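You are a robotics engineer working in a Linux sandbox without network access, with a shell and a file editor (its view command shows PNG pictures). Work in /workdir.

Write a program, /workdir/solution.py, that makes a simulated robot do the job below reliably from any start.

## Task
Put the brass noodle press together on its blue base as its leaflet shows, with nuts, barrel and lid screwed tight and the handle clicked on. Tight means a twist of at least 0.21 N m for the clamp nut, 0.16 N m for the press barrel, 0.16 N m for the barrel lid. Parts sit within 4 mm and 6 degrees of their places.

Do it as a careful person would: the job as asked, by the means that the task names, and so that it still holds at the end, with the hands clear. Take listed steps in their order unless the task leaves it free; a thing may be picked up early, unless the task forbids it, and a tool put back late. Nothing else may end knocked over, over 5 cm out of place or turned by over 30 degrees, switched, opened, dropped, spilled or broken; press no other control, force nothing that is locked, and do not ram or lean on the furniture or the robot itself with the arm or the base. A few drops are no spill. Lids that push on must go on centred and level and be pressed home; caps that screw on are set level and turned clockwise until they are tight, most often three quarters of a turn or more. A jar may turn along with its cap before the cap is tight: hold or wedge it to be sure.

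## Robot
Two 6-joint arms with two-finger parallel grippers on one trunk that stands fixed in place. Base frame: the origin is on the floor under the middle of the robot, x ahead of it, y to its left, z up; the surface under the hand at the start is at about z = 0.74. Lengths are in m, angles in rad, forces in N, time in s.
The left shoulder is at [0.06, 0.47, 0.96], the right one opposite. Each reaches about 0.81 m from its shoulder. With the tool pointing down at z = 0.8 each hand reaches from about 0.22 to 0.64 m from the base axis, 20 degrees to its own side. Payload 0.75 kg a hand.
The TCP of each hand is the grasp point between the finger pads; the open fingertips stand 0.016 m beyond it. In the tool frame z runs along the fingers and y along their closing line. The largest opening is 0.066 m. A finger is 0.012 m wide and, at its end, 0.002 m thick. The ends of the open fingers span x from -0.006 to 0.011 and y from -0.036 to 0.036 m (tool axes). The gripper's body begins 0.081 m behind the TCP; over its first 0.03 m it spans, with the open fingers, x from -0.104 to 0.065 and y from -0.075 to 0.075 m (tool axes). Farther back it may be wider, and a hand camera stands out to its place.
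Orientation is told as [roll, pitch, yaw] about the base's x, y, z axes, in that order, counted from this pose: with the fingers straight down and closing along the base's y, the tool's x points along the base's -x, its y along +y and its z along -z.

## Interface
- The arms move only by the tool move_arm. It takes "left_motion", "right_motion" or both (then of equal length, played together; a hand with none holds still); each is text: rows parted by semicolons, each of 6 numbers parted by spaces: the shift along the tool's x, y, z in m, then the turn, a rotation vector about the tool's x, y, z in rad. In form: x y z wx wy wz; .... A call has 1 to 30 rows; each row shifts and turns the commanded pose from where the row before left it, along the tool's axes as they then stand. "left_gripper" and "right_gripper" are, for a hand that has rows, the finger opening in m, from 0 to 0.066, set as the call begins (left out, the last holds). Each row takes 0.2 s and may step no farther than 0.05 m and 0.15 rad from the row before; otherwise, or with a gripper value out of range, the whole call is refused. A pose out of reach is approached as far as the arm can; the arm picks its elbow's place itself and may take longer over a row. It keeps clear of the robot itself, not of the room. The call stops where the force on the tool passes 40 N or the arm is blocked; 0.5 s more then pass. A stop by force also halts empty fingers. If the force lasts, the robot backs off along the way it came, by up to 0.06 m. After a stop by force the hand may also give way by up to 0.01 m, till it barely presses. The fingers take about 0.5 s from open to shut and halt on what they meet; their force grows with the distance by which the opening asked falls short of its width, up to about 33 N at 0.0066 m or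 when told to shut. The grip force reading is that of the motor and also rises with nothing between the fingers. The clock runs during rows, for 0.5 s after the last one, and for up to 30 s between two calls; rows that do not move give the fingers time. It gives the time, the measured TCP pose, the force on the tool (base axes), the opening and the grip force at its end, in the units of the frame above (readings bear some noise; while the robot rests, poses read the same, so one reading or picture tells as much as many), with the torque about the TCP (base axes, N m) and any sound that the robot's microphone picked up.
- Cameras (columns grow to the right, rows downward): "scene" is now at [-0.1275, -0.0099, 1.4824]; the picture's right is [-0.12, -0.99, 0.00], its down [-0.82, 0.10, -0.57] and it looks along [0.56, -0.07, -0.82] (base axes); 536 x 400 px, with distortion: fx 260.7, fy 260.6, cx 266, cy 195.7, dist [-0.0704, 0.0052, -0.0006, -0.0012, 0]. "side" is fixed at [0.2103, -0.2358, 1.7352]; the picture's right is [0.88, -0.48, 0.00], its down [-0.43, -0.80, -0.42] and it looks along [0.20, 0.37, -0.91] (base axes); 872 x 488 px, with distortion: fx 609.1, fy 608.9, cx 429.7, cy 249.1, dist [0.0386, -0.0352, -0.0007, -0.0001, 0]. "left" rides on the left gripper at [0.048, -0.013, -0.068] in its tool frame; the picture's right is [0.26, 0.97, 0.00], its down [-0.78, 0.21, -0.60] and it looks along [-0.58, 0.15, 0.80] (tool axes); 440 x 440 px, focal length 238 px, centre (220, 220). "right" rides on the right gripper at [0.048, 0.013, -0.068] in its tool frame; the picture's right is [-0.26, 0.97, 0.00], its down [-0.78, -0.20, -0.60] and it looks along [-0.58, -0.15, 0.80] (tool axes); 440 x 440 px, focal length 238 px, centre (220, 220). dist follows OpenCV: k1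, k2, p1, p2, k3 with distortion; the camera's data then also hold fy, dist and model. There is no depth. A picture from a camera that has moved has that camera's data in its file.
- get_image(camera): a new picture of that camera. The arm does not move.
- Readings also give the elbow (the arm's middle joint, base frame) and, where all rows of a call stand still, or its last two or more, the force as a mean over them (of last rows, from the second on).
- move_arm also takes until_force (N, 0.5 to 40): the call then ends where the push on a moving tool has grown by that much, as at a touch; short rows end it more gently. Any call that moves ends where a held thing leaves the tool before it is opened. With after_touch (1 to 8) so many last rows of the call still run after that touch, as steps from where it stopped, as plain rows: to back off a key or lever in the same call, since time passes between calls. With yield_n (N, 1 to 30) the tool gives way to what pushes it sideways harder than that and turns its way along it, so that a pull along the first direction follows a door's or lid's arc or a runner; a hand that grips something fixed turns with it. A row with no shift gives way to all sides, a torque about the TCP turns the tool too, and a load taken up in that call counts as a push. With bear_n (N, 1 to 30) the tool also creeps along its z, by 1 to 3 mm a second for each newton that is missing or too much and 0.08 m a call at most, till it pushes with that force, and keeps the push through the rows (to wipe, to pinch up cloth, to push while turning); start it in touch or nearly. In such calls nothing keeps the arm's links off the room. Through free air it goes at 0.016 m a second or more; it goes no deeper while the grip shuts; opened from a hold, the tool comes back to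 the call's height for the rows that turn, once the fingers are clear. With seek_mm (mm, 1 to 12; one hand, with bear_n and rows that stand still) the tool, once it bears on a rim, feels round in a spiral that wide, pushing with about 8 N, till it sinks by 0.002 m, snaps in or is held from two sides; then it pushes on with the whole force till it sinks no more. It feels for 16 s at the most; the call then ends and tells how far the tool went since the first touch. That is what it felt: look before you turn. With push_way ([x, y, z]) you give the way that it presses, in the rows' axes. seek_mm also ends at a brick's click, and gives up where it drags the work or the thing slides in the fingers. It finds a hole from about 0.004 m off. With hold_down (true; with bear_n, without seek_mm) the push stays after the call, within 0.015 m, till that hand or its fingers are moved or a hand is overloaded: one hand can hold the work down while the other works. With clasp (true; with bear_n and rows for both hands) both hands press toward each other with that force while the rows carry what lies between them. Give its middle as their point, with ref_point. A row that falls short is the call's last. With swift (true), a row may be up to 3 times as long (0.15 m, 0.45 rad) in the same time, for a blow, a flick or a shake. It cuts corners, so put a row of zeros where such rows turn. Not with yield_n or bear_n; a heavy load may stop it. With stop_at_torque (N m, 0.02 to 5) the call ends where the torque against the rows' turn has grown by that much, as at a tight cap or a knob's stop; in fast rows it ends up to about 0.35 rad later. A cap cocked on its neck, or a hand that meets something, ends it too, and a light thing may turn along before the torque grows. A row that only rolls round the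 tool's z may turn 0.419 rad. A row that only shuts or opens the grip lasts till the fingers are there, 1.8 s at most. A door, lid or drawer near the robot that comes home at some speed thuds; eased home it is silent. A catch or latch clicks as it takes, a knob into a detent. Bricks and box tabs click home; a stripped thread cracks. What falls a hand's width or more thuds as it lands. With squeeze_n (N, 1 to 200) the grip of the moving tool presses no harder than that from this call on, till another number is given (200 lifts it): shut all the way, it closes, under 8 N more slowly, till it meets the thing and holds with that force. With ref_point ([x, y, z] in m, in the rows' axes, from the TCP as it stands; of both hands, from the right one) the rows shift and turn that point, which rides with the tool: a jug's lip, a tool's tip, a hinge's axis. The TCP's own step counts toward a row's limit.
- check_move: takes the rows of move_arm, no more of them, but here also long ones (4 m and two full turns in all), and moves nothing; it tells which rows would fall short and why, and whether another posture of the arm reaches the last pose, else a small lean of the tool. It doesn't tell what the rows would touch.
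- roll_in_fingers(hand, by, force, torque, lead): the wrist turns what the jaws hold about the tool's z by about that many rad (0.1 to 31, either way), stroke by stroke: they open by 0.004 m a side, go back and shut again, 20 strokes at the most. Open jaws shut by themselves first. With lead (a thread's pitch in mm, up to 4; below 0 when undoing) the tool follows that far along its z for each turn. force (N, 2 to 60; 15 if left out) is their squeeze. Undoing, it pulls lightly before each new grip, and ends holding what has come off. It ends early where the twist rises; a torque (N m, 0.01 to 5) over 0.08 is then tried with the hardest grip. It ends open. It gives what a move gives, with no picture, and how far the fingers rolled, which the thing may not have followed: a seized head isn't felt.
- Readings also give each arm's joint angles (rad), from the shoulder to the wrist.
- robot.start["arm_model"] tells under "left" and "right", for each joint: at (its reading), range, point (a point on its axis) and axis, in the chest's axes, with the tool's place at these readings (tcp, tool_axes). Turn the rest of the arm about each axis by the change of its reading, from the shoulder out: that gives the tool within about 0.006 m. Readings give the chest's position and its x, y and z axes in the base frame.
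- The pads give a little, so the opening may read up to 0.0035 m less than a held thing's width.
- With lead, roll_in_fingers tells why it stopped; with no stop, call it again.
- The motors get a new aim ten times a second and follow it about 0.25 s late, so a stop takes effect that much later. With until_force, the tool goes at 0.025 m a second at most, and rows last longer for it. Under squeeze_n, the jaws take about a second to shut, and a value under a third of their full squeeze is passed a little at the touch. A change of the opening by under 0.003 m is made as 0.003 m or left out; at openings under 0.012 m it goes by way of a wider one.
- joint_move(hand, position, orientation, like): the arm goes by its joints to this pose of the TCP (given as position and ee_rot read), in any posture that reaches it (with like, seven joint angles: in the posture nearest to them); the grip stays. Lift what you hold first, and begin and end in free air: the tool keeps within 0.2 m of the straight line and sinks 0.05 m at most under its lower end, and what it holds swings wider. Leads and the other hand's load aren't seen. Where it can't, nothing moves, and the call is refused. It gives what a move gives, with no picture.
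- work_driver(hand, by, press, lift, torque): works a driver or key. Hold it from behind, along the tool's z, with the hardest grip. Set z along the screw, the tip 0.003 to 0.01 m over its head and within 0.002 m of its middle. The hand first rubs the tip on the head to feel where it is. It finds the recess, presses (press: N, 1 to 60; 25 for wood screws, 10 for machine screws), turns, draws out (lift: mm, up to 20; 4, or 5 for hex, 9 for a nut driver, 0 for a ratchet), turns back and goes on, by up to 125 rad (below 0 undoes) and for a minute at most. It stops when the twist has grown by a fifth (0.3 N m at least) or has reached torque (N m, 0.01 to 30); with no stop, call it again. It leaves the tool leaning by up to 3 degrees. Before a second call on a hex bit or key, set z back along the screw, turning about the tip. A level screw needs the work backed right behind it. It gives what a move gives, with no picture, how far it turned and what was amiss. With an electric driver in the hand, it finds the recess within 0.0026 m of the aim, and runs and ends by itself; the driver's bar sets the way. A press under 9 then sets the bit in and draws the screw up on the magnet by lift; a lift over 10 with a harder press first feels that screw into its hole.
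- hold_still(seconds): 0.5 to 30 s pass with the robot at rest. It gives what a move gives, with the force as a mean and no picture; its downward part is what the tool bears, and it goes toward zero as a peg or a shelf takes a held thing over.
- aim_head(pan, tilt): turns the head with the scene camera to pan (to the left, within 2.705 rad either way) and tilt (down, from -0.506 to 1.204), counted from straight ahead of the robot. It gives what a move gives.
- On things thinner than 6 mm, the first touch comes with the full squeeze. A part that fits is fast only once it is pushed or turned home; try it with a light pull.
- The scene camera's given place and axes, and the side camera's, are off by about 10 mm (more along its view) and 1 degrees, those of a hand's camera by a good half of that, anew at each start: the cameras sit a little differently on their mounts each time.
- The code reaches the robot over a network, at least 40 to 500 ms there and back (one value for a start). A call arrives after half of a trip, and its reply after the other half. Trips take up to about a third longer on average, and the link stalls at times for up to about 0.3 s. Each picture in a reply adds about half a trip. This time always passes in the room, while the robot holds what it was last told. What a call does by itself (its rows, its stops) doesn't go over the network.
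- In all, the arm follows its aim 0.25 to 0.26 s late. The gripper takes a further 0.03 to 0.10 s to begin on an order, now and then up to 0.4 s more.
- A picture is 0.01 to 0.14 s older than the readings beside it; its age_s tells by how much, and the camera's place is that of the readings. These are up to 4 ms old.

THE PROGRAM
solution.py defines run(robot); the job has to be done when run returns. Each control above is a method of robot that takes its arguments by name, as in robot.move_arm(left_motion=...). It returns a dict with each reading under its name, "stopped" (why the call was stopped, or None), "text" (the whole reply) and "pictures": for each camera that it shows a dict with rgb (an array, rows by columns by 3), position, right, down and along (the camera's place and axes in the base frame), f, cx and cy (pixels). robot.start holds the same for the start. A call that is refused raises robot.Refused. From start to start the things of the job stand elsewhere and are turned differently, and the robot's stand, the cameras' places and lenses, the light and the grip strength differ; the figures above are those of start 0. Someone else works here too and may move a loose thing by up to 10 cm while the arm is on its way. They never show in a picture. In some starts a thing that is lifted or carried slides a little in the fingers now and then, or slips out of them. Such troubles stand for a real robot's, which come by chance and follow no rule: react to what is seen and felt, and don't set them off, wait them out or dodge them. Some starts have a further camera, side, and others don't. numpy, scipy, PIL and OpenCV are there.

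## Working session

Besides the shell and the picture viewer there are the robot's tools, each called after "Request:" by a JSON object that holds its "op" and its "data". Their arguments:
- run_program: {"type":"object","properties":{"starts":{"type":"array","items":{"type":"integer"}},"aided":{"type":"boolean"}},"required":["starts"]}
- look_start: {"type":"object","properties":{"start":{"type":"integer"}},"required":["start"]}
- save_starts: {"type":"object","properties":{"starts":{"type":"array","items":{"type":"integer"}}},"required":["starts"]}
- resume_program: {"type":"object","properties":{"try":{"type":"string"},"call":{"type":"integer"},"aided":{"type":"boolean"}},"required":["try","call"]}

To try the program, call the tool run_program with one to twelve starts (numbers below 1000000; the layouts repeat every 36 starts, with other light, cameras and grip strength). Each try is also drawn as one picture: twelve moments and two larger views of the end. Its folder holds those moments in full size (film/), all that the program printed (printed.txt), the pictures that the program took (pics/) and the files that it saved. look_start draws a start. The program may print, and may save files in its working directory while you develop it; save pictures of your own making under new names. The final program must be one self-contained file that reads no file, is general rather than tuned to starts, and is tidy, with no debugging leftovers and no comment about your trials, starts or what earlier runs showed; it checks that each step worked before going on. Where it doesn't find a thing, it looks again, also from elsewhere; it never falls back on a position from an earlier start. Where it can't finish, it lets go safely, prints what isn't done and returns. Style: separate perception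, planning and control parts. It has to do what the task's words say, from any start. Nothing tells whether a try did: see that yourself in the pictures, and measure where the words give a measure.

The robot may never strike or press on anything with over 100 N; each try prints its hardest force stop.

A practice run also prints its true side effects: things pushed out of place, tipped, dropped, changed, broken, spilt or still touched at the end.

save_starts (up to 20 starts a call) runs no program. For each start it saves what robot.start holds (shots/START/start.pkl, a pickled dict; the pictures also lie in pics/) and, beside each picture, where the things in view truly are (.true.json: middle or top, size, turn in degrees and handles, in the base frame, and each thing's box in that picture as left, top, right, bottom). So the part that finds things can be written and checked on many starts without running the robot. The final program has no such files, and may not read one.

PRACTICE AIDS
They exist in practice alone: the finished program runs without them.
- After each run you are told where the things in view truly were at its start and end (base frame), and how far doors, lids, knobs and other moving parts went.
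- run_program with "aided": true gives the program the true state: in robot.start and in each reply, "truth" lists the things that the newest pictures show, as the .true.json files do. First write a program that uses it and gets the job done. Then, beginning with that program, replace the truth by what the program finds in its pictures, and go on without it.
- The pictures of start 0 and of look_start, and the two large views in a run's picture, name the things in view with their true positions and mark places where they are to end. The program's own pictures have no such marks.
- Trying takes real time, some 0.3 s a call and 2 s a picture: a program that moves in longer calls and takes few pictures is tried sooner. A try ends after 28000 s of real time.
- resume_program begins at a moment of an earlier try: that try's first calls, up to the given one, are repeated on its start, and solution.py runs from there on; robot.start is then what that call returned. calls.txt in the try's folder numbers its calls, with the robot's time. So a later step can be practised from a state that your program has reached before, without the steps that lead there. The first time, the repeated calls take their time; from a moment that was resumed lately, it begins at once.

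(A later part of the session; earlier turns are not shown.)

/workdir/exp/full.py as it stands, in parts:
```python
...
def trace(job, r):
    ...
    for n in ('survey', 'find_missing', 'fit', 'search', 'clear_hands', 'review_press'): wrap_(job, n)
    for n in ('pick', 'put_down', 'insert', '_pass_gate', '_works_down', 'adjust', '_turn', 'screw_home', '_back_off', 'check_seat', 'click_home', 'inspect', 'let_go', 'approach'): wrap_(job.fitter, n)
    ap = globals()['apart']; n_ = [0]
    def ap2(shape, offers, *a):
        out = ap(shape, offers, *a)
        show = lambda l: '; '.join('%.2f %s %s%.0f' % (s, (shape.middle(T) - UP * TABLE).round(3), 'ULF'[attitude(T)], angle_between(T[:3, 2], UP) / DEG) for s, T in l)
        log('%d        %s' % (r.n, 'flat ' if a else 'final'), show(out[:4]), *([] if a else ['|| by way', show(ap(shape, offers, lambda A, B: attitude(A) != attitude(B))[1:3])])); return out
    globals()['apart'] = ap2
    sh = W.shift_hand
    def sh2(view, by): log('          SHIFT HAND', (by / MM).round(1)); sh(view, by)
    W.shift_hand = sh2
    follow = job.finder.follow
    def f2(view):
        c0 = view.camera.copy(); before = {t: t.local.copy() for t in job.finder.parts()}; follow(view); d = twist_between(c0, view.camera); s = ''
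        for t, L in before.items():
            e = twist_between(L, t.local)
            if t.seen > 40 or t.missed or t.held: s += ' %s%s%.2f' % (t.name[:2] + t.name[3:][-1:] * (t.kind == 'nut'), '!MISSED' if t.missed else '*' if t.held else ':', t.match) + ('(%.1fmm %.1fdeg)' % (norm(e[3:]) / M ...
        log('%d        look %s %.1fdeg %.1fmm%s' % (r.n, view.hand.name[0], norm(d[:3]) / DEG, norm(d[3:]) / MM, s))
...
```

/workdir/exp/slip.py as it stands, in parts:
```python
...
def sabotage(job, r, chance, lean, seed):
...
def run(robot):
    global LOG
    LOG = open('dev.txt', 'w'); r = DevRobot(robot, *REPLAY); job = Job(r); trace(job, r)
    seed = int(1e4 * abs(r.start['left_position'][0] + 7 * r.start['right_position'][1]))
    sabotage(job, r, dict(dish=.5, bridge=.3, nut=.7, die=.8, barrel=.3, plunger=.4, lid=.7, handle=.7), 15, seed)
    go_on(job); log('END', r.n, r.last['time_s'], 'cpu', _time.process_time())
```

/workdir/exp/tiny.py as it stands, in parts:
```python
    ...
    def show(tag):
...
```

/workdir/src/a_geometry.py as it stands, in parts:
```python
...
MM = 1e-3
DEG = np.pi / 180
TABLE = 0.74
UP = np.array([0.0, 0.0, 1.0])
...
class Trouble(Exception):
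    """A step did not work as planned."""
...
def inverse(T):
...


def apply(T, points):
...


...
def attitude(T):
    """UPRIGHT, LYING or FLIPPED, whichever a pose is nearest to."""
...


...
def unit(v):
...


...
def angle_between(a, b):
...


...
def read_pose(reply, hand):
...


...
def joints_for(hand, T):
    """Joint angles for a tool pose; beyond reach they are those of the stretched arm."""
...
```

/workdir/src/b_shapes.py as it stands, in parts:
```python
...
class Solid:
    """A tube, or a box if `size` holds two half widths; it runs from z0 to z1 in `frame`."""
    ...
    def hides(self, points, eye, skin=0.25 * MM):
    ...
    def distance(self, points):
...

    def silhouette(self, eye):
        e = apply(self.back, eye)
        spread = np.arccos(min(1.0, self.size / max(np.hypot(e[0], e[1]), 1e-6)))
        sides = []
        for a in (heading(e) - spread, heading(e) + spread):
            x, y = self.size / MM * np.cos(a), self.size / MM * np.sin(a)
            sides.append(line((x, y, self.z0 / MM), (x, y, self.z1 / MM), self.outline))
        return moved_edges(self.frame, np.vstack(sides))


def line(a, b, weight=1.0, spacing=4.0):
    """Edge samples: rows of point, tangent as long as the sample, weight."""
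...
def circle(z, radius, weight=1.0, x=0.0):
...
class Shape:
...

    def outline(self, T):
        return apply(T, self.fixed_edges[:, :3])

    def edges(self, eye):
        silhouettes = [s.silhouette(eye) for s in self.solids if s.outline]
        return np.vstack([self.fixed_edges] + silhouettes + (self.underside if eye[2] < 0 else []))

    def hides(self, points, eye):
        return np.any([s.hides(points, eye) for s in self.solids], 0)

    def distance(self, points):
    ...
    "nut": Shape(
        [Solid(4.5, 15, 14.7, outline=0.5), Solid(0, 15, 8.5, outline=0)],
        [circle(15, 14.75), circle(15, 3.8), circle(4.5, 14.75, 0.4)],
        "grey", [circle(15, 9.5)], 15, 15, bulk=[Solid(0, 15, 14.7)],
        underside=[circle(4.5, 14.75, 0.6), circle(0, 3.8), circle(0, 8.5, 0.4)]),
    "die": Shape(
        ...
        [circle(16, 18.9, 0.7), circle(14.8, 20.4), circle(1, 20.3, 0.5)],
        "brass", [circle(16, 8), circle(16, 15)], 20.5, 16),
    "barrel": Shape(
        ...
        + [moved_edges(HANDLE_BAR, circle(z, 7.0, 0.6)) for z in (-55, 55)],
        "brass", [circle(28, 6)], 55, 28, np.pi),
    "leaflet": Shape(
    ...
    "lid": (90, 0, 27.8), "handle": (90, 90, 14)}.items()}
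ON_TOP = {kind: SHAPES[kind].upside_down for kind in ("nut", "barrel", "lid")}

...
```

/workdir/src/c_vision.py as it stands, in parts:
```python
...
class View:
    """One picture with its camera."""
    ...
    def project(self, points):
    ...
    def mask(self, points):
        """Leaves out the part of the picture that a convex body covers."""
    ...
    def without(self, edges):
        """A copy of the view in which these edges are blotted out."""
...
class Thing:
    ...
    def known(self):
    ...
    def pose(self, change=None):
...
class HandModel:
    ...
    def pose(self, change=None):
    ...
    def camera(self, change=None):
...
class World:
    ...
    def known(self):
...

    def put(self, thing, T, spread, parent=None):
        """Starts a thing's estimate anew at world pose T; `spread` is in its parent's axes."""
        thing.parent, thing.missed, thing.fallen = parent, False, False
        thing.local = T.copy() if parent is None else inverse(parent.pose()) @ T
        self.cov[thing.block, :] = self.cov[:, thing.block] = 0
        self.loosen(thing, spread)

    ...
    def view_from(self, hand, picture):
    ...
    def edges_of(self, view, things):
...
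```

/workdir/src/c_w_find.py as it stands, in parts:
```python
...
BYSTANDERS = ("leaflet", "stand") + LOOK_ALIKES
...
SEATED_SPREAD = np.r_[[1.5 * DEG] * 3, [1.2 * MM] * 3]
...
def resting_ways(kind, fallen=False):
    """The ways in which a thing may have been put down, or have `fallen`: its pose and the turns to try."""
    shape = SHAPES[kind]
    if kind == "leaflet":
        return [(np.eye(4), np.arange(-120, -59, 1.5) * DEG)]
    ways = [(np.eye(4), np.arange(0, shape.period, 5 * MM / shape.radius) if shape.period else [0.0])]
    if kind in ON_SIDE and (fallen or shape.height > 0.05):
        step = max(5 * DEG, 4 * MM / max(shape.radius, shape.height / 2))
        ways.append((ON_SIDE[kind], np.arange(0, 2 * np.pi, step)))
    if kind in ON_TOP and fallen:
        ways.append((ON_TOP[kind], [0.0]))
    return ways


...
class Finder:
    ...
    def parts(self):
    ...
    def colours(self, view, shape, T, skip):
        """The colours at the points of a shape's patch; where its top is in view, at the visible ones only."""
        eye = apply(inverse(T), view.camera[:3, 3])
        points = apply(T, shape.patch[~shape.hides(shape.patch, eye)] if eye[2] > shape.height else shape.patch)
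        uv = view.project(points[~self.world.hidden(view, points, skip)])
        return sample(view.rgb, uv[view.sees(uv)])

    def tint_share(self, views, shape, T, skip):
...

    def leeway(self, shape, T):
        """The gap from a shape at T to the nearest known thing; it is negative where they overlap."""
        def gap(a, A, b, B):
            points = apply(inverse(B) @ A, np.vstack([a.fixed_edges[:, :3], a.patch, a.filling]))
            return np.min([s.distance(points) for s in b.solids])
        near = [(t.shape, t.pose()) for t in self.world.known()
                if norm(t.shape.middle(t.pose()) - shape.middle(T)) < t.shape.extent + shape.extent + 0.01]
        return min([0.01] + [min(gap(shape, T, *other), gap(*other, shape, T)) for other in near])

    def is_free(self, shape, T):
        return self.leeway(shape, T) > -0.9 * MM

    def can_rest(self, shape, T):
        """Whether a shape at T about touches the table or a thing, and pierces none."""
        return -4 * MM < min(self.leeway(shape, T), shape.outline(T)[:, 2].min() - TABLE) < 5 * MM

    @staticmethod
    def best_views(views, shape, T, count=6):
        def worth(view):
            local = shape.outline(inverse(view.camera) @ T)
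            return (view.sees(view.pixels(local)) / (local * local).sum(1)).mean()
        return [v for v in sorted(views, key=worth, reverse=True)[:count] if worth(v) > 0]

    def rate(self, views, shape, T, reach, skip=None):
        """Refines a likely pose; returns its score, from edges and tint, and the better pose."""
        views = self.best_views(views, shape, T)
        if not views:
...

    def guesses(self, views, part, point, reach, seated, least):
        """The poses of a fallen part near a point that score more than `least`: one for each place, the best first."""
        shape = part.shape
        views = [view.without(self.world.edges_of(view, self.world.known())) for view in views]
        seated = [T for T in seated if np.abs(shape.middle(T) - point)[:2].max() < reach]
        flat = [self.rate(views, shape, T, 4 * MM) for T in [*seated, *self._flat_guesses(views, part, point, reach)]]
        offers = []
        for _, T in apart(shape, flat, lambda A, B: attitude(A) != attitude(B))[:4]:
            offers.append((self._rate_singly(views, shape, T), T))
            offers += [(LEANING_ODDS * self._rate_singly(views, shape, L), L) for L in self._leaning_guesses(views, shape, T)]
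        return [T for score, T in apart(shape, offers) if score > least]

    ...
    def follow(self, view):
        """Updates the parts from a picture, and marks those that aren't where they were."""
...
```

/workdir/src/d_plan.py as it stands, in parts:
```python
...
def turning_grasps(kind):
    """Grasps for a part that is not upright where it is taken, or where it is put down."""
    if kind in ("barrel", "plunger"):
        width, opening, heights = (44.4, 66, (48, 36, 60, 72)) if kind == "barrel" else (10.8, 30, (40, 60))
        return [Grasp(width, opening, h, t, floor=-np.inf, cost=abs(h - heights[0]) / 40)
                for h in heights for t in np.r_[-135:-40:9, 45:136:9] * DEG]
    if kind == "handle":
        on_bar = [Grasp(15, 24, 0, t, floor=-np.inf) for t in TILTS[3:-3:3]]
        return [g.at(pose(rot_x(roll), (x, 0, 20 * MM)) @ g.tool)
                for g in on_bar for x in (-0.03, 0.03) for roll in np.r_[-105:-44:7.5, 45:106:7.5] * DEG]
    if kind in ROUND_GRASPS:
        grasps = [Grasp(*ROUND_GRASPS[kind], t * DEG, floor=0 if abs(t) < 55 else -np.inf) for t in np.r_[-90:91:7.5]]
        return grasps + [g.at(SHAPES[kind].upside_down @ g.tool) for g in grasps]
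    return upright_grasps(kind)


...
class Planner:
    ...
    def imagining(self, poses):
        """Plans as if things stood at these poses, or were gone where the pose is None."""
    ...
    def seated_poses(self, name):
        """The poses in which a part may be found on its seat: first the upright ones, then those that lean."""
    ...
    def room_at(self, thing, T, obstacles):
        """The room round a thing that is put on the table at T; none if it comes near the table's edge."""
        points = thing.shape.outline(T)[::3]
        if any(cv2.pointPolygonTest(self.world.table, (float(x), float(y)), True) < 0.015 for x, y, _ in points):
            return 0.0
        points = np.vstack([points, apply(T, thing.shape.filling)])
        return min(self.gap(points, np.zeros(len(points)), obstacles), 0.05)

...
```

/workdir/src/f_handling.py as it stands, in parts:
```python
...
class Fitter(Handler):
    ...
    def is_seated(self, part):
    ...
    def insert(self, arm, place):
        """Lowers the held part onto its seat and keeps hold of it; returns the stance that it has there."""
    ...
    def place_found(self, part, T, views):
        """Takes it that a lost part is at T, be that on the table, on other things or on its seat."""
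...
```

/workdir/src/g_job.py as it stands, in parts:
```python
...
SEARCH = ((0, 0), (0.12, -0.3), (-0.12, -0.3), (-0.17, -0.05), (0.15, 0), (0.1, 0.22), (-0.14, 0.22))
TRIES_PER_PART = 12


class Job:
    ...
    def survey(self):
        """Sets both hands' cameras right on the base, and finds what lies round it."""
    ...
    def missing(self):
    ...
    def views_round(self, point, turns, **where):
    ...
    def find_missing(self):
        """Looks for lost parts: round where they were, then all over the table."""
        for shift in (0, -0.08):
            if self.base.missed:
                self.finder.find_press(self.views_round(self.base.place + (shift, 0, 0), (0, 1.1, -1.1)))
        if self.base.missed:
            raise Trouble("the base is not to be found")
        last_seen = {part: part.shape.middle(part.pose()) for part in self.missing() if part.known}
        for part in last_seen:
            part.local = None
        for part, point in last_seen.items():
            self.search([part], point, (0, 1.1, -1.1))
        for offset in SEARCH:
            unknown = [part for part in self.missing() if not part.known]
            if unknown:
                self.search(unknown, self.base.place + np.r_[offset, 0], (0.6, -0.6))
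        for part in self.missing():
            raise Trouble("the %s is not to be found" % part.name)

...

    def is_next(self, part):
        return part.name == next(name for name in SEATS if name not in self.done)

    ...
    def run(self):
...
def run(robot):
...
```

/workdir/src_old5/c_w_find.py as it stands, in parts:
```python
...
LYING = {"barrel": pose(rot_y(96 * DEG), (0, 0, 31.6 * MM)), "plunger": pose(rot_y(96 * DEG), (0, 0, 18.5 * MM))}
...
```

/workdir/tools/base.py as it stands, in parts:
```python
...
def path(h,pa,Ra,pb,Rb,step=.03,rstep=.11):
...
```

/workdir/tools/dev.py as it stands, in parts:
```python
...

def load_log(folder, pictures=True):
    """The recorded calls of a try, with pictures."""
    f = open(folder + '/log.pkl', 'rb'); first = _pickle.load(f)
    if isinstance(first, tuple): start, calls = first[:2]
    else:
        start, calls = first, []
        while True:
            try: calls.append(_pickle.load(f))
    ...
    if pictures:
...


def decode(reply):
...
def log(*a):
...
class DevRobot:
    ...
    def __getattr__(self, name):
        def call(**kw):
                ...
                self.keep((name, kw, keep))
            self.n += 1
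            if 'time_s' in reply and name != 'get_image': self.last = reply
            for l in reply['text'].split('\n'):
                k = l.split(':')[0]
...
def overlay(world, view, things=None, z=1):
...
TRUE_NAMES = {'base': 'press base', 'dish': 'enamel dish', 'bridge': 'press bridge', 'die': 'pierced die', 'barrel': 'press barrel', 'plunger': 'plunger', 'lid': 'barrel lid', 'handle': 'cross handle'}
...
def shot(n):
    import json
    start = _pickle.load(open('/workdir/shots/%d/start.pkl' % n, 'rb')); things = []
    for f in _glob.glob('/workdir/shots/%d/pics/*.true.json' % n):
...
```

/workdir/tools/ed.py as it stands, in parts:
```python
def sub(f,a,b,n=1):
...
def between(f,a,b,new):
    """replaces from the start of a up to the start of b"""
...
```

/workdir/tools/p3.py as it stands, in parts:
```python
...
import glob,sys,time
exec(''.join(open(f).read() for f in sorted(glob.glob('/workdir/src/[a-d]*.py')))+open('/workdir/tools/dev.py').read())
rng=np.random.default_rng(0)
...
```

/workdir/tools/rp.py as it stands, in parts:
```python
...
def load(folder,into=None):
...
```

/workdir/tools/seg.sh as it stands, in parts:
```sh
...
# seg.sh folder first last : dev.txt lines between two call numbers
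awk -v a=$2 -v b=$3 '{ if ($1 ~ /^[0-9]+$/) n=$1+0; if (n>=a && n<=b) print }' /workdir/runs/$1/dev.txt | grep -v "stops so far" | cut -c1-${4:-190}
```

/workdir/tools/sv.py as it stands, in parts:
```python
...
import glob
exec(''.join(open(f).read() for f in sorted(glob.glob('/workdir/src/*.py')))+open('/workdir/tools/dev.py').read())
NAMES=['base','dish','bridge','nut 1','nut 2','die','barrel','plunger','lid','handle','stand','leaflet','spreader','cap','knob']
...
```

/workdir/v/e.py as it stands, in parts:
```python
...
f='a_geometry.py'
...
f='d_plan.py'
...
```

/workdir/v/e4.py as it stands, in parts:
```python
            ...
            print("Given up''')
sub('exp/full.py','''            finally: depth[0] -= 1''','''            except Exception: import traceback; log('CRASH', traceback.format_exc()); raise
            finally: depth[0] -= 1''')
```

```bash
cd /workdir; cat tools/mont.py | head -20; cat > v/pics.py <<'EOF'
import sys; sys.path.insert(0,'/workdir')
exec(''.join(open(f).read() for f in sorted(__import__('glob').glob('/workdir/src/*.py'))) + open('/workdir/tools/dev.py').read())
# usage: pics.py out folder:call:x:y:z ...  crops around a point
tiles=[]; cache={}
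for a in sys.argv[2:]:
    f,n,*p=a.split(':')
    if f not in cache: cache[f]=load_log('/workdir/runs/'+f,False)[1]
    name,kw,rep=cache[f][int(n)-1]; decode(rep); pic=list(rep['pictures'].values())[0]; v=View(pic)
    if p:
        uv=v.project(np.array([[float(p[0]),float(p[1]),TABLE+float(p[2])]]))[0]; r=int(p[3]) if len(p)>3 else 60
        im=cv2.getRectSubPix(v.rgb,(2*r,2*r),tuple(map(float,uv)))
    else: im=v.rgb
    im=cv2.resize(im[...,::-1],(300,300),interpolation=cv2.INTER_CUBIC); cv2.putText(im,f[-2:]+':'+n,(3,14),0,.5,(0,0,255)); tiles.append(im)
while len(tiles)%4: tiles.append(tiles[0]*0)
cv2.imwrite(sys.argv[1],np.vstack([np.hstack(tiles[i:i+4]) for i in range(0,len(tiles),4)]))
EOF
python3 v/pics.py v/a.png 028_start4:91:.308:-.103:.008 028_start4:93:.308:-.103:.008 028_start4:118:.287:.044:.014 028_start4:120:.287:.044:.014 028_start4:154:.287:.044:.014 028_start4:225:.309:-.044:.02 028_start4:227:.309:-.044:.02 028_start4:57 028_start9:111:.31:.07:.013 028_start9:113:.31:.07:.013 028_start4:255 028_start4:258; grep -v -E "look |flat |let_go|approach" runs/028_start6/dev.txt | cut -c1-130 | grep -v "things " | grep -E "RESULT|UPSET|TROUBLE|pick"
```

```text
import sys,cv2,numpy as np
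def mont(files,out,cols,scale=1.0,label=True):
    ims=[cv2.imread(f) if isinstance(f,str) else f for f in files]
    h=max(i.shape[0] for i in ims); w=max(i.shape[1] for i in ims)
    rows=(len(ims)+cols-1)//cols
    M=np.zeros((rows*h,cols*w,3),np.uint8)
    for k,i in enumerate(ims):
        i=i.copy()
        if label and isinstance(files[k],str): cv2.putText(i,'/'.join(files[k].split('/')[-3:])[-40:],(2,12),0,0.4,(0,255,255),1)
        M[k//cols*h:k//cols*h+i.shape[0],k%cols*w:k%cols*w+i.shape[1]]=i
    if scale!=1: M=cv2.resize(M,None,fx=scale,fy=scale,interpolation=cv2.INTER_CUBIC if scale>1 else cv2.INTER_AREA)
    cv2.imwrite(out,M)
if __name__=='__main__':
    mont(sys.argv[4:],sys.argv[1],int(sys.argv[2]),float(sys.argv[3]))
46 t113 pick move(nut 1 right c4.6 tilt53 ->[ 0.288 -0.107] L) 
56   TROUBLE in put_down the nut 1 slipped out of the fingers w27.0 F[0 1 3] M0.03
RESULT nut 1 trouble the nut 1 slipped out of the fingers
59 t175 pick move(nut 2 left c4.3 tilt38 ->[0.278 0.074] L) 
64   TROUBLE in pick the nut 2 is not where it was 
RESULT nut 2 trouble the nut 2 is not where it was
65 t199 pick move(die right c4.2 tilt45 ->[ 0.364 -0.142] L) 
83 UPSET die side [ 0.358 -0.135  0.76 ]
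189 t629 pick move(die right c4.6 tilt42 ->[ 0.286 -0.118] U) 
215 RESULT die U
215 t702 pick move(lid right c4.3 tilt45 ->[ 0.397 -0.149] L) 
230 UPSET lid side [ 0.39  -0.143  0.768]
230 t746 pick move(lid right c4.7 tilt54 ->[ 0.39  -0.135] F) 
233   TROUBLE in pick the lid is not where it was 
RESULT lid trouble the lid is not where it was
234 t760 pick move(handle left c4.5 tilt52 ->[ 0.318 -0.012] L) 
254 UPSET handle side [ 0.334 -0.005  0.754]
276 t897 pick move(handle left c0.2 tilt0 ->[0.299 0.062] L) 
297 t954 pick move(handle left c4.8 tilt45 ->[0.299 0.054] U) 
324 RESULT handle U
```

View /workdir/v/a.png

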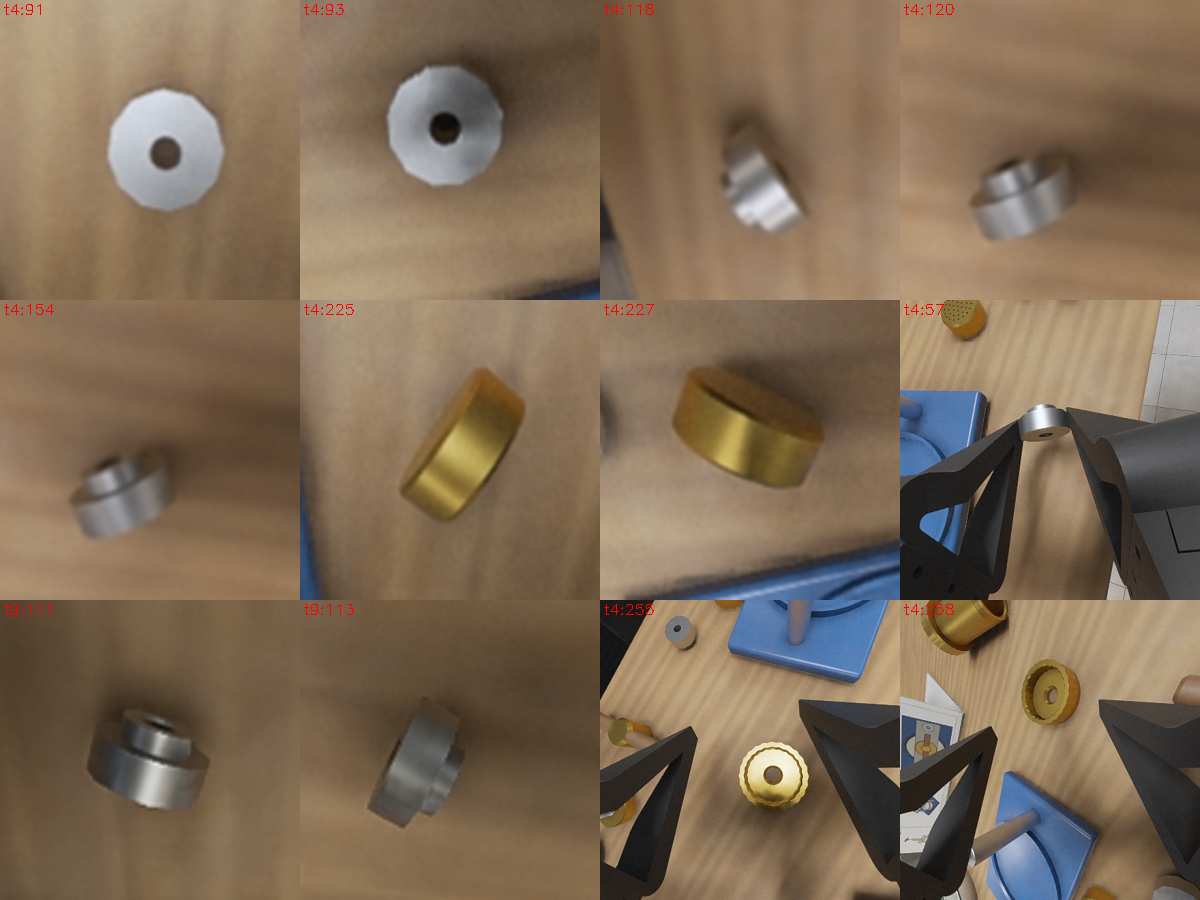

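```bash
cd /workdir; cat tools/ed.py; cat > v/e1.py <<'EOF'
import sys; sys.path.insert(0,'tools')
from ed import *
sub('src/b_shapes.py', '''    def silhouette(self, eye):''', '''    def crest(self, up):
        """Points along the top of a tube that lies on its side, `up` being the way up."""
        top = unit((self.back[:3, :3] @ up)[:2]) * self.size / MM
        return apply(self.frame, line((*top, self.z0 / MM), (*top, self.z1 / MM), spacing=2)[:, :3])

    def silhouette(self, eye):''')
sub('src/b_shapes.py', '''    def outline(self, T):
        return apply(T, self.fixed_edges[:, :3])
''', '''    def outline(self, T):
        return apply(T, self.fixed_edges[:, :3])

    def tinted(self, T, eye):
        """The points at which the tint shows from `eye`; steep faces are left out, since they mirror the table."""
        if attitude(T) == LYING and any(s.outline for s in self.solids):
            return apply(T, np.vstack([s.crest(T[2, :3]) for s in self.solids if s.outline]))
        eye = apply(inverse(T), eye)
        return apply(T, self.patch[~self.hides(self.patch, eye)] if eye[2] > self.height else self.patch)
''')
sub('src/c_w_find.py', '''        """The colours at the points of a shape's patch; where its top is in view, at the visible ones only."""
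        eye = apply(inverse(T), view.camera[:3, 3])
        points = apply(T, shape.patch[~shape.hides(shape.patch, eye)] if eye[2] > shape.height else shape.patch)
''', '''        """The colours that a view shows where a shape at T would show its tint."""
        points = shape.tinted(T, view.camera[:3, 3])
''')
sub('src/c_w_find.py', '''    def leeway(self, shape, T):
        """The gap from a shape at T to the nearest known thing; it is negative where they overlap."""''', '''    @staticmethod
    def leeway(shape, T, things):
        """The gap from a shape at T to the nearest of some things; it is negative where they overlap."""''')
sub('src/c_w_find.py', "near = [(t.shape, t.pose()) for t in self.world.known()", "near = [(t.shape, t.pose()) for t in things")
sub('src/c_w_find.py', "return self.leeway(shape, T) > -0.9 * MM", "return self.leeway(shape, T, self.world.known()) > -0.9 * MM")
between('src/c_w_find.py', '    def can_rest(', '    @staticmethod\n    def best_views', '''    def can_rest(self, shape, T):
        """Whether a shape at T is over the free table, about touches that or a part, and pierces neither."""
        middle, others = shape.middle(T), [t for t in self.world.known() if t.name in BYSTANDERS]
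        return (self.world.inland(middle) > 0 and all(t.shape.distance(apply(inverse(t.pose()), [middle])) > 0 for t in others)
                and -4 * MM < min(self.leeway(shape, T, self.parts()), shape.outline(T)[:, 2].min() - TABLE) < 5 * MM)

''')
sub('src/c_vision.py', '''    def put(self, thing, T, spread, parent=None):''', '''    def inland(self, point):
        """How far a point lies within the table's edge."""
        return cv2.pointPolygonTest(self.table, (float(point[0]), float(point[1])), True)

    def put(self, thing, T, spread, parent=None):''')
sub('src/d_plan.py', "if any(cv2.pointPolygonTest(self.world.table, (float(x), float(y)), True) < 0.015 for x, y, _ in points):", "if any(self.world.inland(point) < 0.015 for point in points):")
sub('src/c_w_find.py', '''        views = [view.without(self.world.edges_of(view, self.world.known())) for view in views]
''', '''        views = [self.unexplained(view) for view in views]
''')
sub('src/c_w_find.py', '''    def guesses(self, views, part''', '''    def unexplained(self, view):
        """A copy of a view without the edges of known things, and without the leaflet's pictures."""
        view, leaflet = view.without(self.world.edges_of(view, self.world.known())), self.world["leaflet"]
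        if leaflet.known:
            view.mask(leaflet.shape.outline(leaflet.pose()))
        return view

    def guesses(self, views, part''')
sub('src/b_shapes.py', '''for kind in ("nut", "barrel", "lid")}''', '''for kind in ("nut", "barrel", "lid", "handle")}''')
sub('src/c_w_find.py', '''    ways = [(np.eye(4), np.arange(0, shape.period, 5 * MM / shape.radius) if shape.period else [0.0])]
''', '''    yaws = np.arange(0, shape.period, 5 * MM / shape.radius) if shape.period else [0.0]
    ways = [(np.eye(4), yaws)]
''')
sub('src/c_w_find.py', "ways.append((ON_TOP[kind], [0.0]))", "ways.append((ON_TOP[kind], yaws))")
sub('src/d_plan.py', "for roll in np.r_[-105:-44:7.5, 45:106:7.5] * DEG]", "for roll in np.r_[45:316:7.5] * DEG]")
sub('src/b_shapes.py', '''        "brass", [circle(28, 6)], 55, 28, np.pi),''', '''        "brass", [circle(28, 6)], 55, 28, np.pi, underside=[circle(0, 13.9, 0.6)]),''')
EOF
python3 v/e1.py; cat > v/replay_search.py <<'EOF'
# re-rates close views of logged searches: usage folder kind calls(far,close) x y z
import sys; sys.path.insert(0,'/workdir')
import glob
src=sys.argv[1]
exec(''.join(open(f).read() for f in sorted(glob.glob('/workdir/src/*.py'))) + open('/workdir/tools/dev.py').read())
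start,calls=load_log('/workdir/runs/'+src)
r=DevRobot(None,'/workdir/runs/'+src); job=Job(r); job.survey(); W=job.world; F=job.finder
def views(ns):
    out=[]
    for n in ns:
        name,kw,rep=calls[n-1]; h=W.hands[kw['camera']]
        prev=next(c[2] for c in calls[:n-1][::-1] if c[0]!='get_image')
        h.joints=joints_for(h.name,read_pose(prev,h.name)); h.opening=prev[h.name+'_width']
        v=W.view_from(h,rep['pictures'][h.name]); F.follow(v); out.append(v)
    return out
ap=apart
def apart(shape, offers, *a):
    out=ap(shape,offers,*a); show=lambda l: '; '.join('%.2f %s %s%.0f' % (s, (shape.middle(T) - UP * TABLE).round(3), 'ULF'[attitude(T)], angle_between(T[:3, 2], UP) / DEG) for s, T in l)
    if not a: print('  ',show(ap(shape, offers, lambda A, B: attitude(A) != attitude(B))[:4]))
    return out
for a in sys.argv[2:]:
    name,gone,ns,x,y,reach=a.split(':')
    for g in gone.split(','): W[g].local=None
    pics=[n for n in range(int(ns.split('-')[0]),int(ns.split('-')[1])+1) if calls[n-1][0]=='get_image']
    print(name,pics); t=_time.process_time(); F.guesses(views(pics),W[name],np.array([float(x),float(y),TABLE]),float(reach),[],0.3); print('   cpu %.0f'%(_time.process_time()-t))
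EOF
python3 v/replay_search.py 028_start4 "nut 1:nut 1,nut 2:82-93:.308:-.103:.025" "nut 2:nut 2:108-112:.3:.0:.22" "nut 2:nut 2:117-120:.287:.044:.025" "nut 2:nut 2:144-154:.287:.044:.025" "nut 2:nut 2:163-170:.6:.1:.22" "nut 2:nut 2:178-187:.6:.1:.22" "die:die:218-227:.31:-.044:.025" &
python3 v/replay_search.py 028_start9 "nut 1:nut 1,nut 2,die:98-105:.3:.07:.22" "nut 1:nut 1:110-113:.31:.07:.025" "die:die:130-139:.285:-.122:.025" "nut 1:nut 1:140-145:.6:.1:.22" "nut 1:nut 1:220-223:.6:.25:.22"  "nut 1:nut 1:237-241:.3:.2:.22" > v/o9.txt; wait; cat v/o9.txt
```

```text
def sub(f,a,b,n=1):
    f=f if '/' in f else 'src/'+f
    s=open(f).read(); assert s.count(a)>=1,(f,a); assert n!=1 or s.count(a)==1,(f,a,s.count(a)); open(f,'w').write(s.replace(a,b))
def between(f,a,b,new):
    """replaces from the start of a up to the start of b"""
    f=f if '/' in f else 'src/'+f
    s=open(f).read(); assert s.count(a)==1,(f,a,s.count(a)); i=s.index(a); j=len(s) if b is None else s.index(b,i+1); open(f,'w').write(s[:i]+new+s[j:])
nut 1 [85, 87, 89, 91, 93]
   0.77 [ 0.307 -0.104  0.008] U0; 0.70 [ 0.308 -0.103  0.008] F180; 0.46 [ 0.306 -0.105  0.014] L133
   cpu 14
nut 2 [110, 112]
   0.65 [ 0.307 -0.105  0.008] U0; 0.56 [ 0.307 -0.101  0.016] F146; 0.51 [ 0.306 -0.102  0.015] L90; 0.51 [0.289 0.045 0.015] L90
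   cpu 5
nut 2 [118, 120]
   0.24 [0.295 0.046 0.014] L82; 0.22 [0.293 0.048 0.011] U30; 0.16 [0.29  0.045 0.008] F180
   cpu 3
nut 2 [145, 147, 152, 154]
   0.44 [0.288 0.044 0.015] L90; 0.23 [0.29  0.045 0.004] U20; 0.19 [0.288 0.044 0.012] F145
   cpu 5
nut 2 [164, 166, 168, 170]
   0.15 [0.435 0.074 0.03 ] L90; 0.15 [0.453 0.07  0.027] U0; 0.13 [0.455 0.064 0.023] F180; 0.13 [ 0.415 -0.066  0.054] L90
   cpu 6
nut 2 [181, 183, 185, 187]
   0.32 [0.456 0.097 0.034] L88; 0.22 [0.494 0.22  0.024] L86; 0.20 [0.449 0.095 0.017] U0; 0.20 [0.449 0.095 0.023] F180
   cpu 7
die [219, 221, 223, 225, 227]
   0.64 [ 0.311 -0.044  0.02 ] L90; 0.30 [ 0.308 -0.042  0.016] U32
   cpu 5
nut 1 [101, 103, 105]
   0.45 [0.31  0.07  0.015] L90; 0.33 [0.315 0.269 0.028] L133; 0.32 [0.309 0.066 0.008] U0; 0.20 [ 0.372 -0.081  0.042] L90
   cpu 6
nut 1 [111, 113]
   0.56 [0.311 0.069 0.015] L90; 0.31 [0.311 0.07  0.007] U34; 0.27 [0.31  0.066 0.008] F180
   cpu 3
die [131, 133, 135, 137, 139]
   0.62 [ 0.286 -0.124  0.02 ] L90; 0.24 [ 0.286 -0.124  0.008] U0
   cpu 5
nut 1 [143, 145]
   0.35 [0.404 0.022 0.09 ] L90; 0.34 [0.401 0.037 0.119] L88; 0.33 [0.406 0.008 0.054] L90; 0.15 [0.407 0.04  0.117] U0
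   cpu 5
nut 1 [221, 223]
   0.36 [0.542 0.336 0.032] L85; 0.13 [0.545 0.33  0.039] F171; 0.10 [0.507 0.297 0.036] F155; 0.00 [0.675 0.349 0.008] U0
   cpu 4
nut 1 [239, 241]
   0.44 [0.308 0.067 0.015] L95; 0.44 [0.243 0.202 0.017] L90; 0.21 [0.309 0.057 0.007] F170; 0.12 [0.31  0.066 0.009] U9
   cpu 5
```

```bash
cd /workdir; cat > v/ov_search.py <<'EOF'
import sys; sys.path.insert(0,'/workdir')
s=open('/workdir/v/replay_search.py').read(); exec(s[:s.index('for a in sys.argv[2:]')])
tiles=[]
for a in sys.argv[3:]:
    name,gone,ns,x,y,reach=a.split(':')
    for g in gone.split(','): W[g].local=None
    pics=[n for n in range(int(ns.split('-')[0]),int(ns.split('-')[1])+1) if calls[n-1][0]=='get_image']
    vs=views(pics); T=F.guesses(vs,W[name],np.array([float(x),float(y),TABLE]),float(reach),[],0.1)[0]; t=W[name]
    for v in vs[-2:]:
        sc,T1=F.rate([v],t.shape,T,MM); W.put(t,T1,SEATED_SPREAD); im=overlay(W,v,[t],4); t.local=None
        uv=v.project(t.shape.middle(T1)[None])[0]*4; c=cv2.getRectSubPix(im,(300,300),tuple(map(float,uv))); cv2.putText(c,'%.2f tint %.2f'%(sc,F.tint_share([v],t.shape,T1,None)),(3,14),0,.5,(255,255,255)); tiles.append(c)
cv2.imwrite(sys.argv[2],np.hstack(tiles))
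EOF
python3 v/ov_search.py 028_start4 v/b1.png "nut 2:nut 1,nut 2:108-120:.287:.044:.025" "die:die:218-227:.31:-.044:.025" &
python3 v/ov_search.py 028_start9 v/b2.png "nut 1:nut 1,nut 2,die:98-113:.31:.07:.025" "die:die:130-139:.285:-.122:.025"; wait; python3 tools/mont.py v/b.png 1 1 v/b1.png v/b2.png; grep -h -A6 '"clamp nut"' shots/*/pics/000_scene.true.json | head -0; python3 -c "
import json,glob
d=json.load(open(sorted(glob.glob('shots/*/pics/*scene.true.json'))[0]))
for t in (d if isinstance(d,list) else d['things']): print(t['name'],t['size'])"
```

```text
   0.46 [0.288 0.045 0.015] L90; 0.22 [0.293 0.048 0.01 ] U29; 0.16 [0.288 0.045 0.012] F139
   0.63 [ 0.311 -0.044  0.02 ] L90; 0.30 [ 0.308 -0.042  0.016] U32
   0.51 [0.311 0.069 0.015] L90; 0.31 [0.311 0.07  0.007] U35; 0.28 [0.31  0.066 0.008] F180
   0.62 [ 0.286 -0.124  0.02 ] L90; 0.24 [ 0.286 -0.124  0.008] U0
press base [0.2, 0.124, 0.109]
enamel dish [0.104, 0.104, 0.03]
press bridge [0.19, 0.058, 0.017]
pierced die [0.041, 0.041, 0.016]
plunger [0.035, 0.035, 0.126]
clamp nut [0.03, 0.03, 0.015]
clamp nut [0.03, 0.03, 0.015]
press barrel [0.06, 0.06, 0.095]
barrel lid [0.056, 0.056, 0.019]
cross handle [0.11, 0.028, 0.028]
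flame spreader [0.058, 0.058, 0.028]
pot stand [0.194, 0.194, 0.143]
filler cap [0.03, 0.03, 0.016]
```

View /workdir/v/b.png

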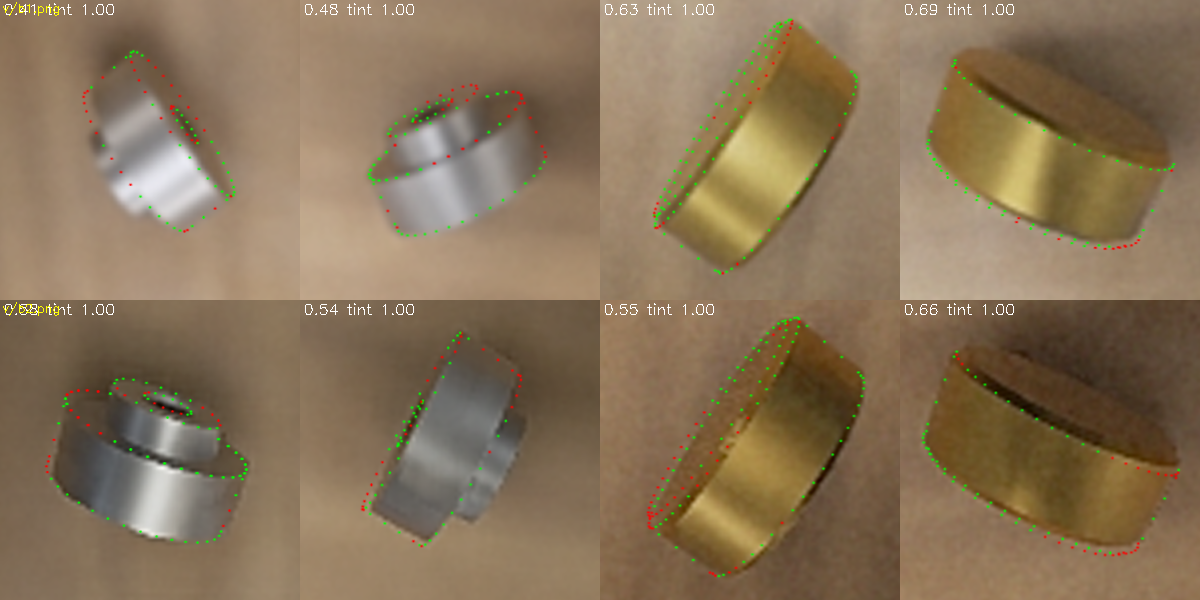

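```bash
cd /workdir; cat > v/e2.py <<'EOF'
import sys; sys.path.insert(0,'tools')
from ed import *
sub('src/b_shapes.py', '''        [Solid(4.5, 15, 14.7, outline=0.5), Solid(0, 15, 8.5, outline=0)],
        [circle(15, 14.75), circle(15, 3.8), circle(4.5, 14.75, 0.4)],
        "grey", [circle(15, 9.5)], 15, 15, bulk=[Solid(0, 15, 14.7)],
        underside=[circle(4.5, 14.75, 0.6), circle(0, 3.8), circle(0, 8.5, 0.4)]),''', '''        [Solid(4.5, 15, 14.7, outline=0.5), Solid(0, 4.5, 8, outline=0.5)],
        [circle(15, 14.75), circle(15, 3.8), circle(4.5, 14.75, 0.4), circle(0, 8.05, 0.4)],
        "grey", [circle(15, 9.5)], 15, 15, bulk=[Solid(0, 15, 14.7)],
        underside=[circle(4.5, 14.75, 0.6), circle(0, 3.8), circle(0, 8.05, 0.6), circle(4.5, 8.05, 0.5)]),''')
sub('src/b_shapes.py', '''[circle(16, 8), circle(16, 15)], 20.5, 16),''', '''[circle(16, 8), circle(16, 15)], 20.5, 16, underside=[circle(0, 19.5)]),''')
sub('src/c_w_find.py', '''    def guesses(self, views, part, point, reach, seated, least):
        """The poses of a fallen part near a point that score more than `least`: one for each place, the best first."""''', '''    def guesses(self, views, part, point, reach, seated):
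        """Scores and poses of a part that may lie anyhow near a point: one for each place, the best first."""''')
sub('src/c_w_find.py', "        return [T for score, T in apart(shape, offers) if score > least]", "        return apart(shape, offers)")
between('src/g_job.py', '        last_seen = {part:', '    def is_next(', '''        last_seen = {part: [part.shape.middle(part.pose())] if part.known else [] for part in self.missing()}
        for part in last_seen:
            part.local = None
        for part, points in last_seen.items():
            self.search(part, points + [self.base.place + np.r_[offset, 0] for offset in SEARCH])

    def search(self, part, points):
        """Looks round one point after another until it is sure of a part; else it takes the best sighting."""
        best = (LIKELY, None, None)
        for sighting in itertools.chain.from_iterable(self.sightings(part, point) for point in points):
            best = max(best, sighting, key=lambda s: s[0])
            if best[0] > SURE:
                break
        if best[1] is None:
            raise Trouble("the %s is not to be found" % part.name)
        self.fitter.place_found(part, *best[1:])

    def sightings(self, part, point):
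        """Picks the likeliest places of a part round a point; yields a close look's score, pose and views for each."""
        seated = self.planner.seated_poses(part.name)[0] if self.is_next(part) else []
        with self.planner.imagining({part: seated[0] if seated else None}):
            views = self.views_round(point, (0, 1.1, -1.1))
        for score, T in self.finder.guesses(views, part, point, 0.22, seated)[:3]:
            if score > WORTH_A_LOOK:
                place, distance = part.shape.middle(T), 0.08 + part.shape.extent
                with self.planner.imagining({part: T}):
                    both = self.views_round(place, (0.9, -0.9), height=place[2] - TABLE, distance=distance) + views
                yield from ((*guess, both) for guess in self.finder.guesses(both, part, place, 0.025, seated)[:1])

''')
sub('src/g_job.py', "TRIES_PER_PART = 12\n", "WORTH_A_LOOK, LIKELY, SURE = 0.3, 0.38, 0.52\nTRIES_PER_PART = 12\n")
sub('exp/full.py', "    sh = W.shift_hand\n", '''    pf = job.fitter.place_found
    def pf2(part, T, views):
        pf(part, T, views); T = part.pose(); want = TRUE_NAMES.get(part.name, 'clamp nut')
        log('%d FOUND' % r.n, part.name, part.shape.middle(T).round(3), 'lean %.0f' % (angle_between(T[:3, 2], UP) / DEG), 'SEATED' * job.fitter.is_seated(part), 'TRUTH', [(np.round(t['centre'], 3).tolist(), round(t['tilt'])) for t in getattr(r, 'truth', []) if t['name'] == want])
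    job.fitter.place_found = pf2
    sh = W.shift_hand
''')
sub('tools/dev.py', "            self.n += 1\n", "            self.n += 1\n            if reply.get('truth'): self.truth = reply['truth']\n")
sub('exp/slip.py', "    sabotage(job, r, dict(", "    if 'truth' not in r.start: return job.run()\n    sabotage(job, r, dict(")
for f in ('v/replay_search.py','v/ov_search.py'):
    s=open(f).read().replace(',[],0.3)',',[])').replace(',[],0.1)[0]',',[])[0][1]'); open(f,'w').write(s)
EOF
python3 v/e2.py; python3 v/replay_search.py 028_start4 "nut 1:nut 1,nut 2:82-93:.308:-.103:.025" "nut 2:nut 2:108-120:.287:.044:.025" "nut 2:nut 2:144-154:.287:.044:.025"  "die:die:218-227:.31:-.044:.025" &
python3 v/replay_search.py 028_start9 "nut 1:nut 1,nut 2,die:98-105:.3:.07:.22" "nut 1:nut 1:98-113:.31:.07:.025" "die:die:130-139:.285:-.122:.025"  "nut 1:nut 1:237-249:.243:.2:.025" > v/o9.txt; wait; cat v/o9.txt; tools/build.sh exp/full.py exp/slip.py
```

```text
nut 1 [85, 87, 89, 91, 93]
   0.77 [ 0.307 -0.104  0.008] U0; 0.60 [ 0.308 -0.103  0.008] F180; 0.38 [ 0.305 -0.105  0.015] L127
   cpu 5
nut 2 [110, 112, 114, 116, 118, 120]
   0.45 [0.288 0.045 0.015] L90; 0.22 [0.293 0.048 0.01 ] U29; 0.19 [0.287 0.049 0.011] F144
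   cpu 9
nut 2 [145, 147, 152, 154]
   0.43 [0.288 0.044 0.015] L90; 0.22 [0.289 0.047 0.01 ] U41; 0.20 [0.288 0.045 0.011] F144
   cpu 6
die [219, 221, 223, 225, 227]
   0.63 [ 0.311 -0.044  0.02 ] L90; 0.31 [ 0.308 -0.042  0.016] U32
   cpu 6
nut 1 [101, 103, 105]
   0.44 [0.31  0.07  0.015] L90; 0.33 [0.309 0.067 0.008] F180; 0.32 [0.309 0.066 0.008] U0; 0.07 [ 0.258 -0.013  0.049] L69
   cpu 10
nut 1 [101, 103, 105, 107, 109, 111, 113]
   0.50 [0.31  0.071 0.015] L90; 0.28 [0.309 0.065 0.008] U0; 0.26 [0.31  0.066 0.008] F171
   cpu 9
die [131, 133, 135, 137, 139]
   0.61 [ 0.286 -0.124  0.02 ] L90; 0.23 [ 0.286 -0.124  0.008] U0
   cpu 5
nut 1 [239, 241, 243, 245, 247, 249]
   
   cpu 4
```

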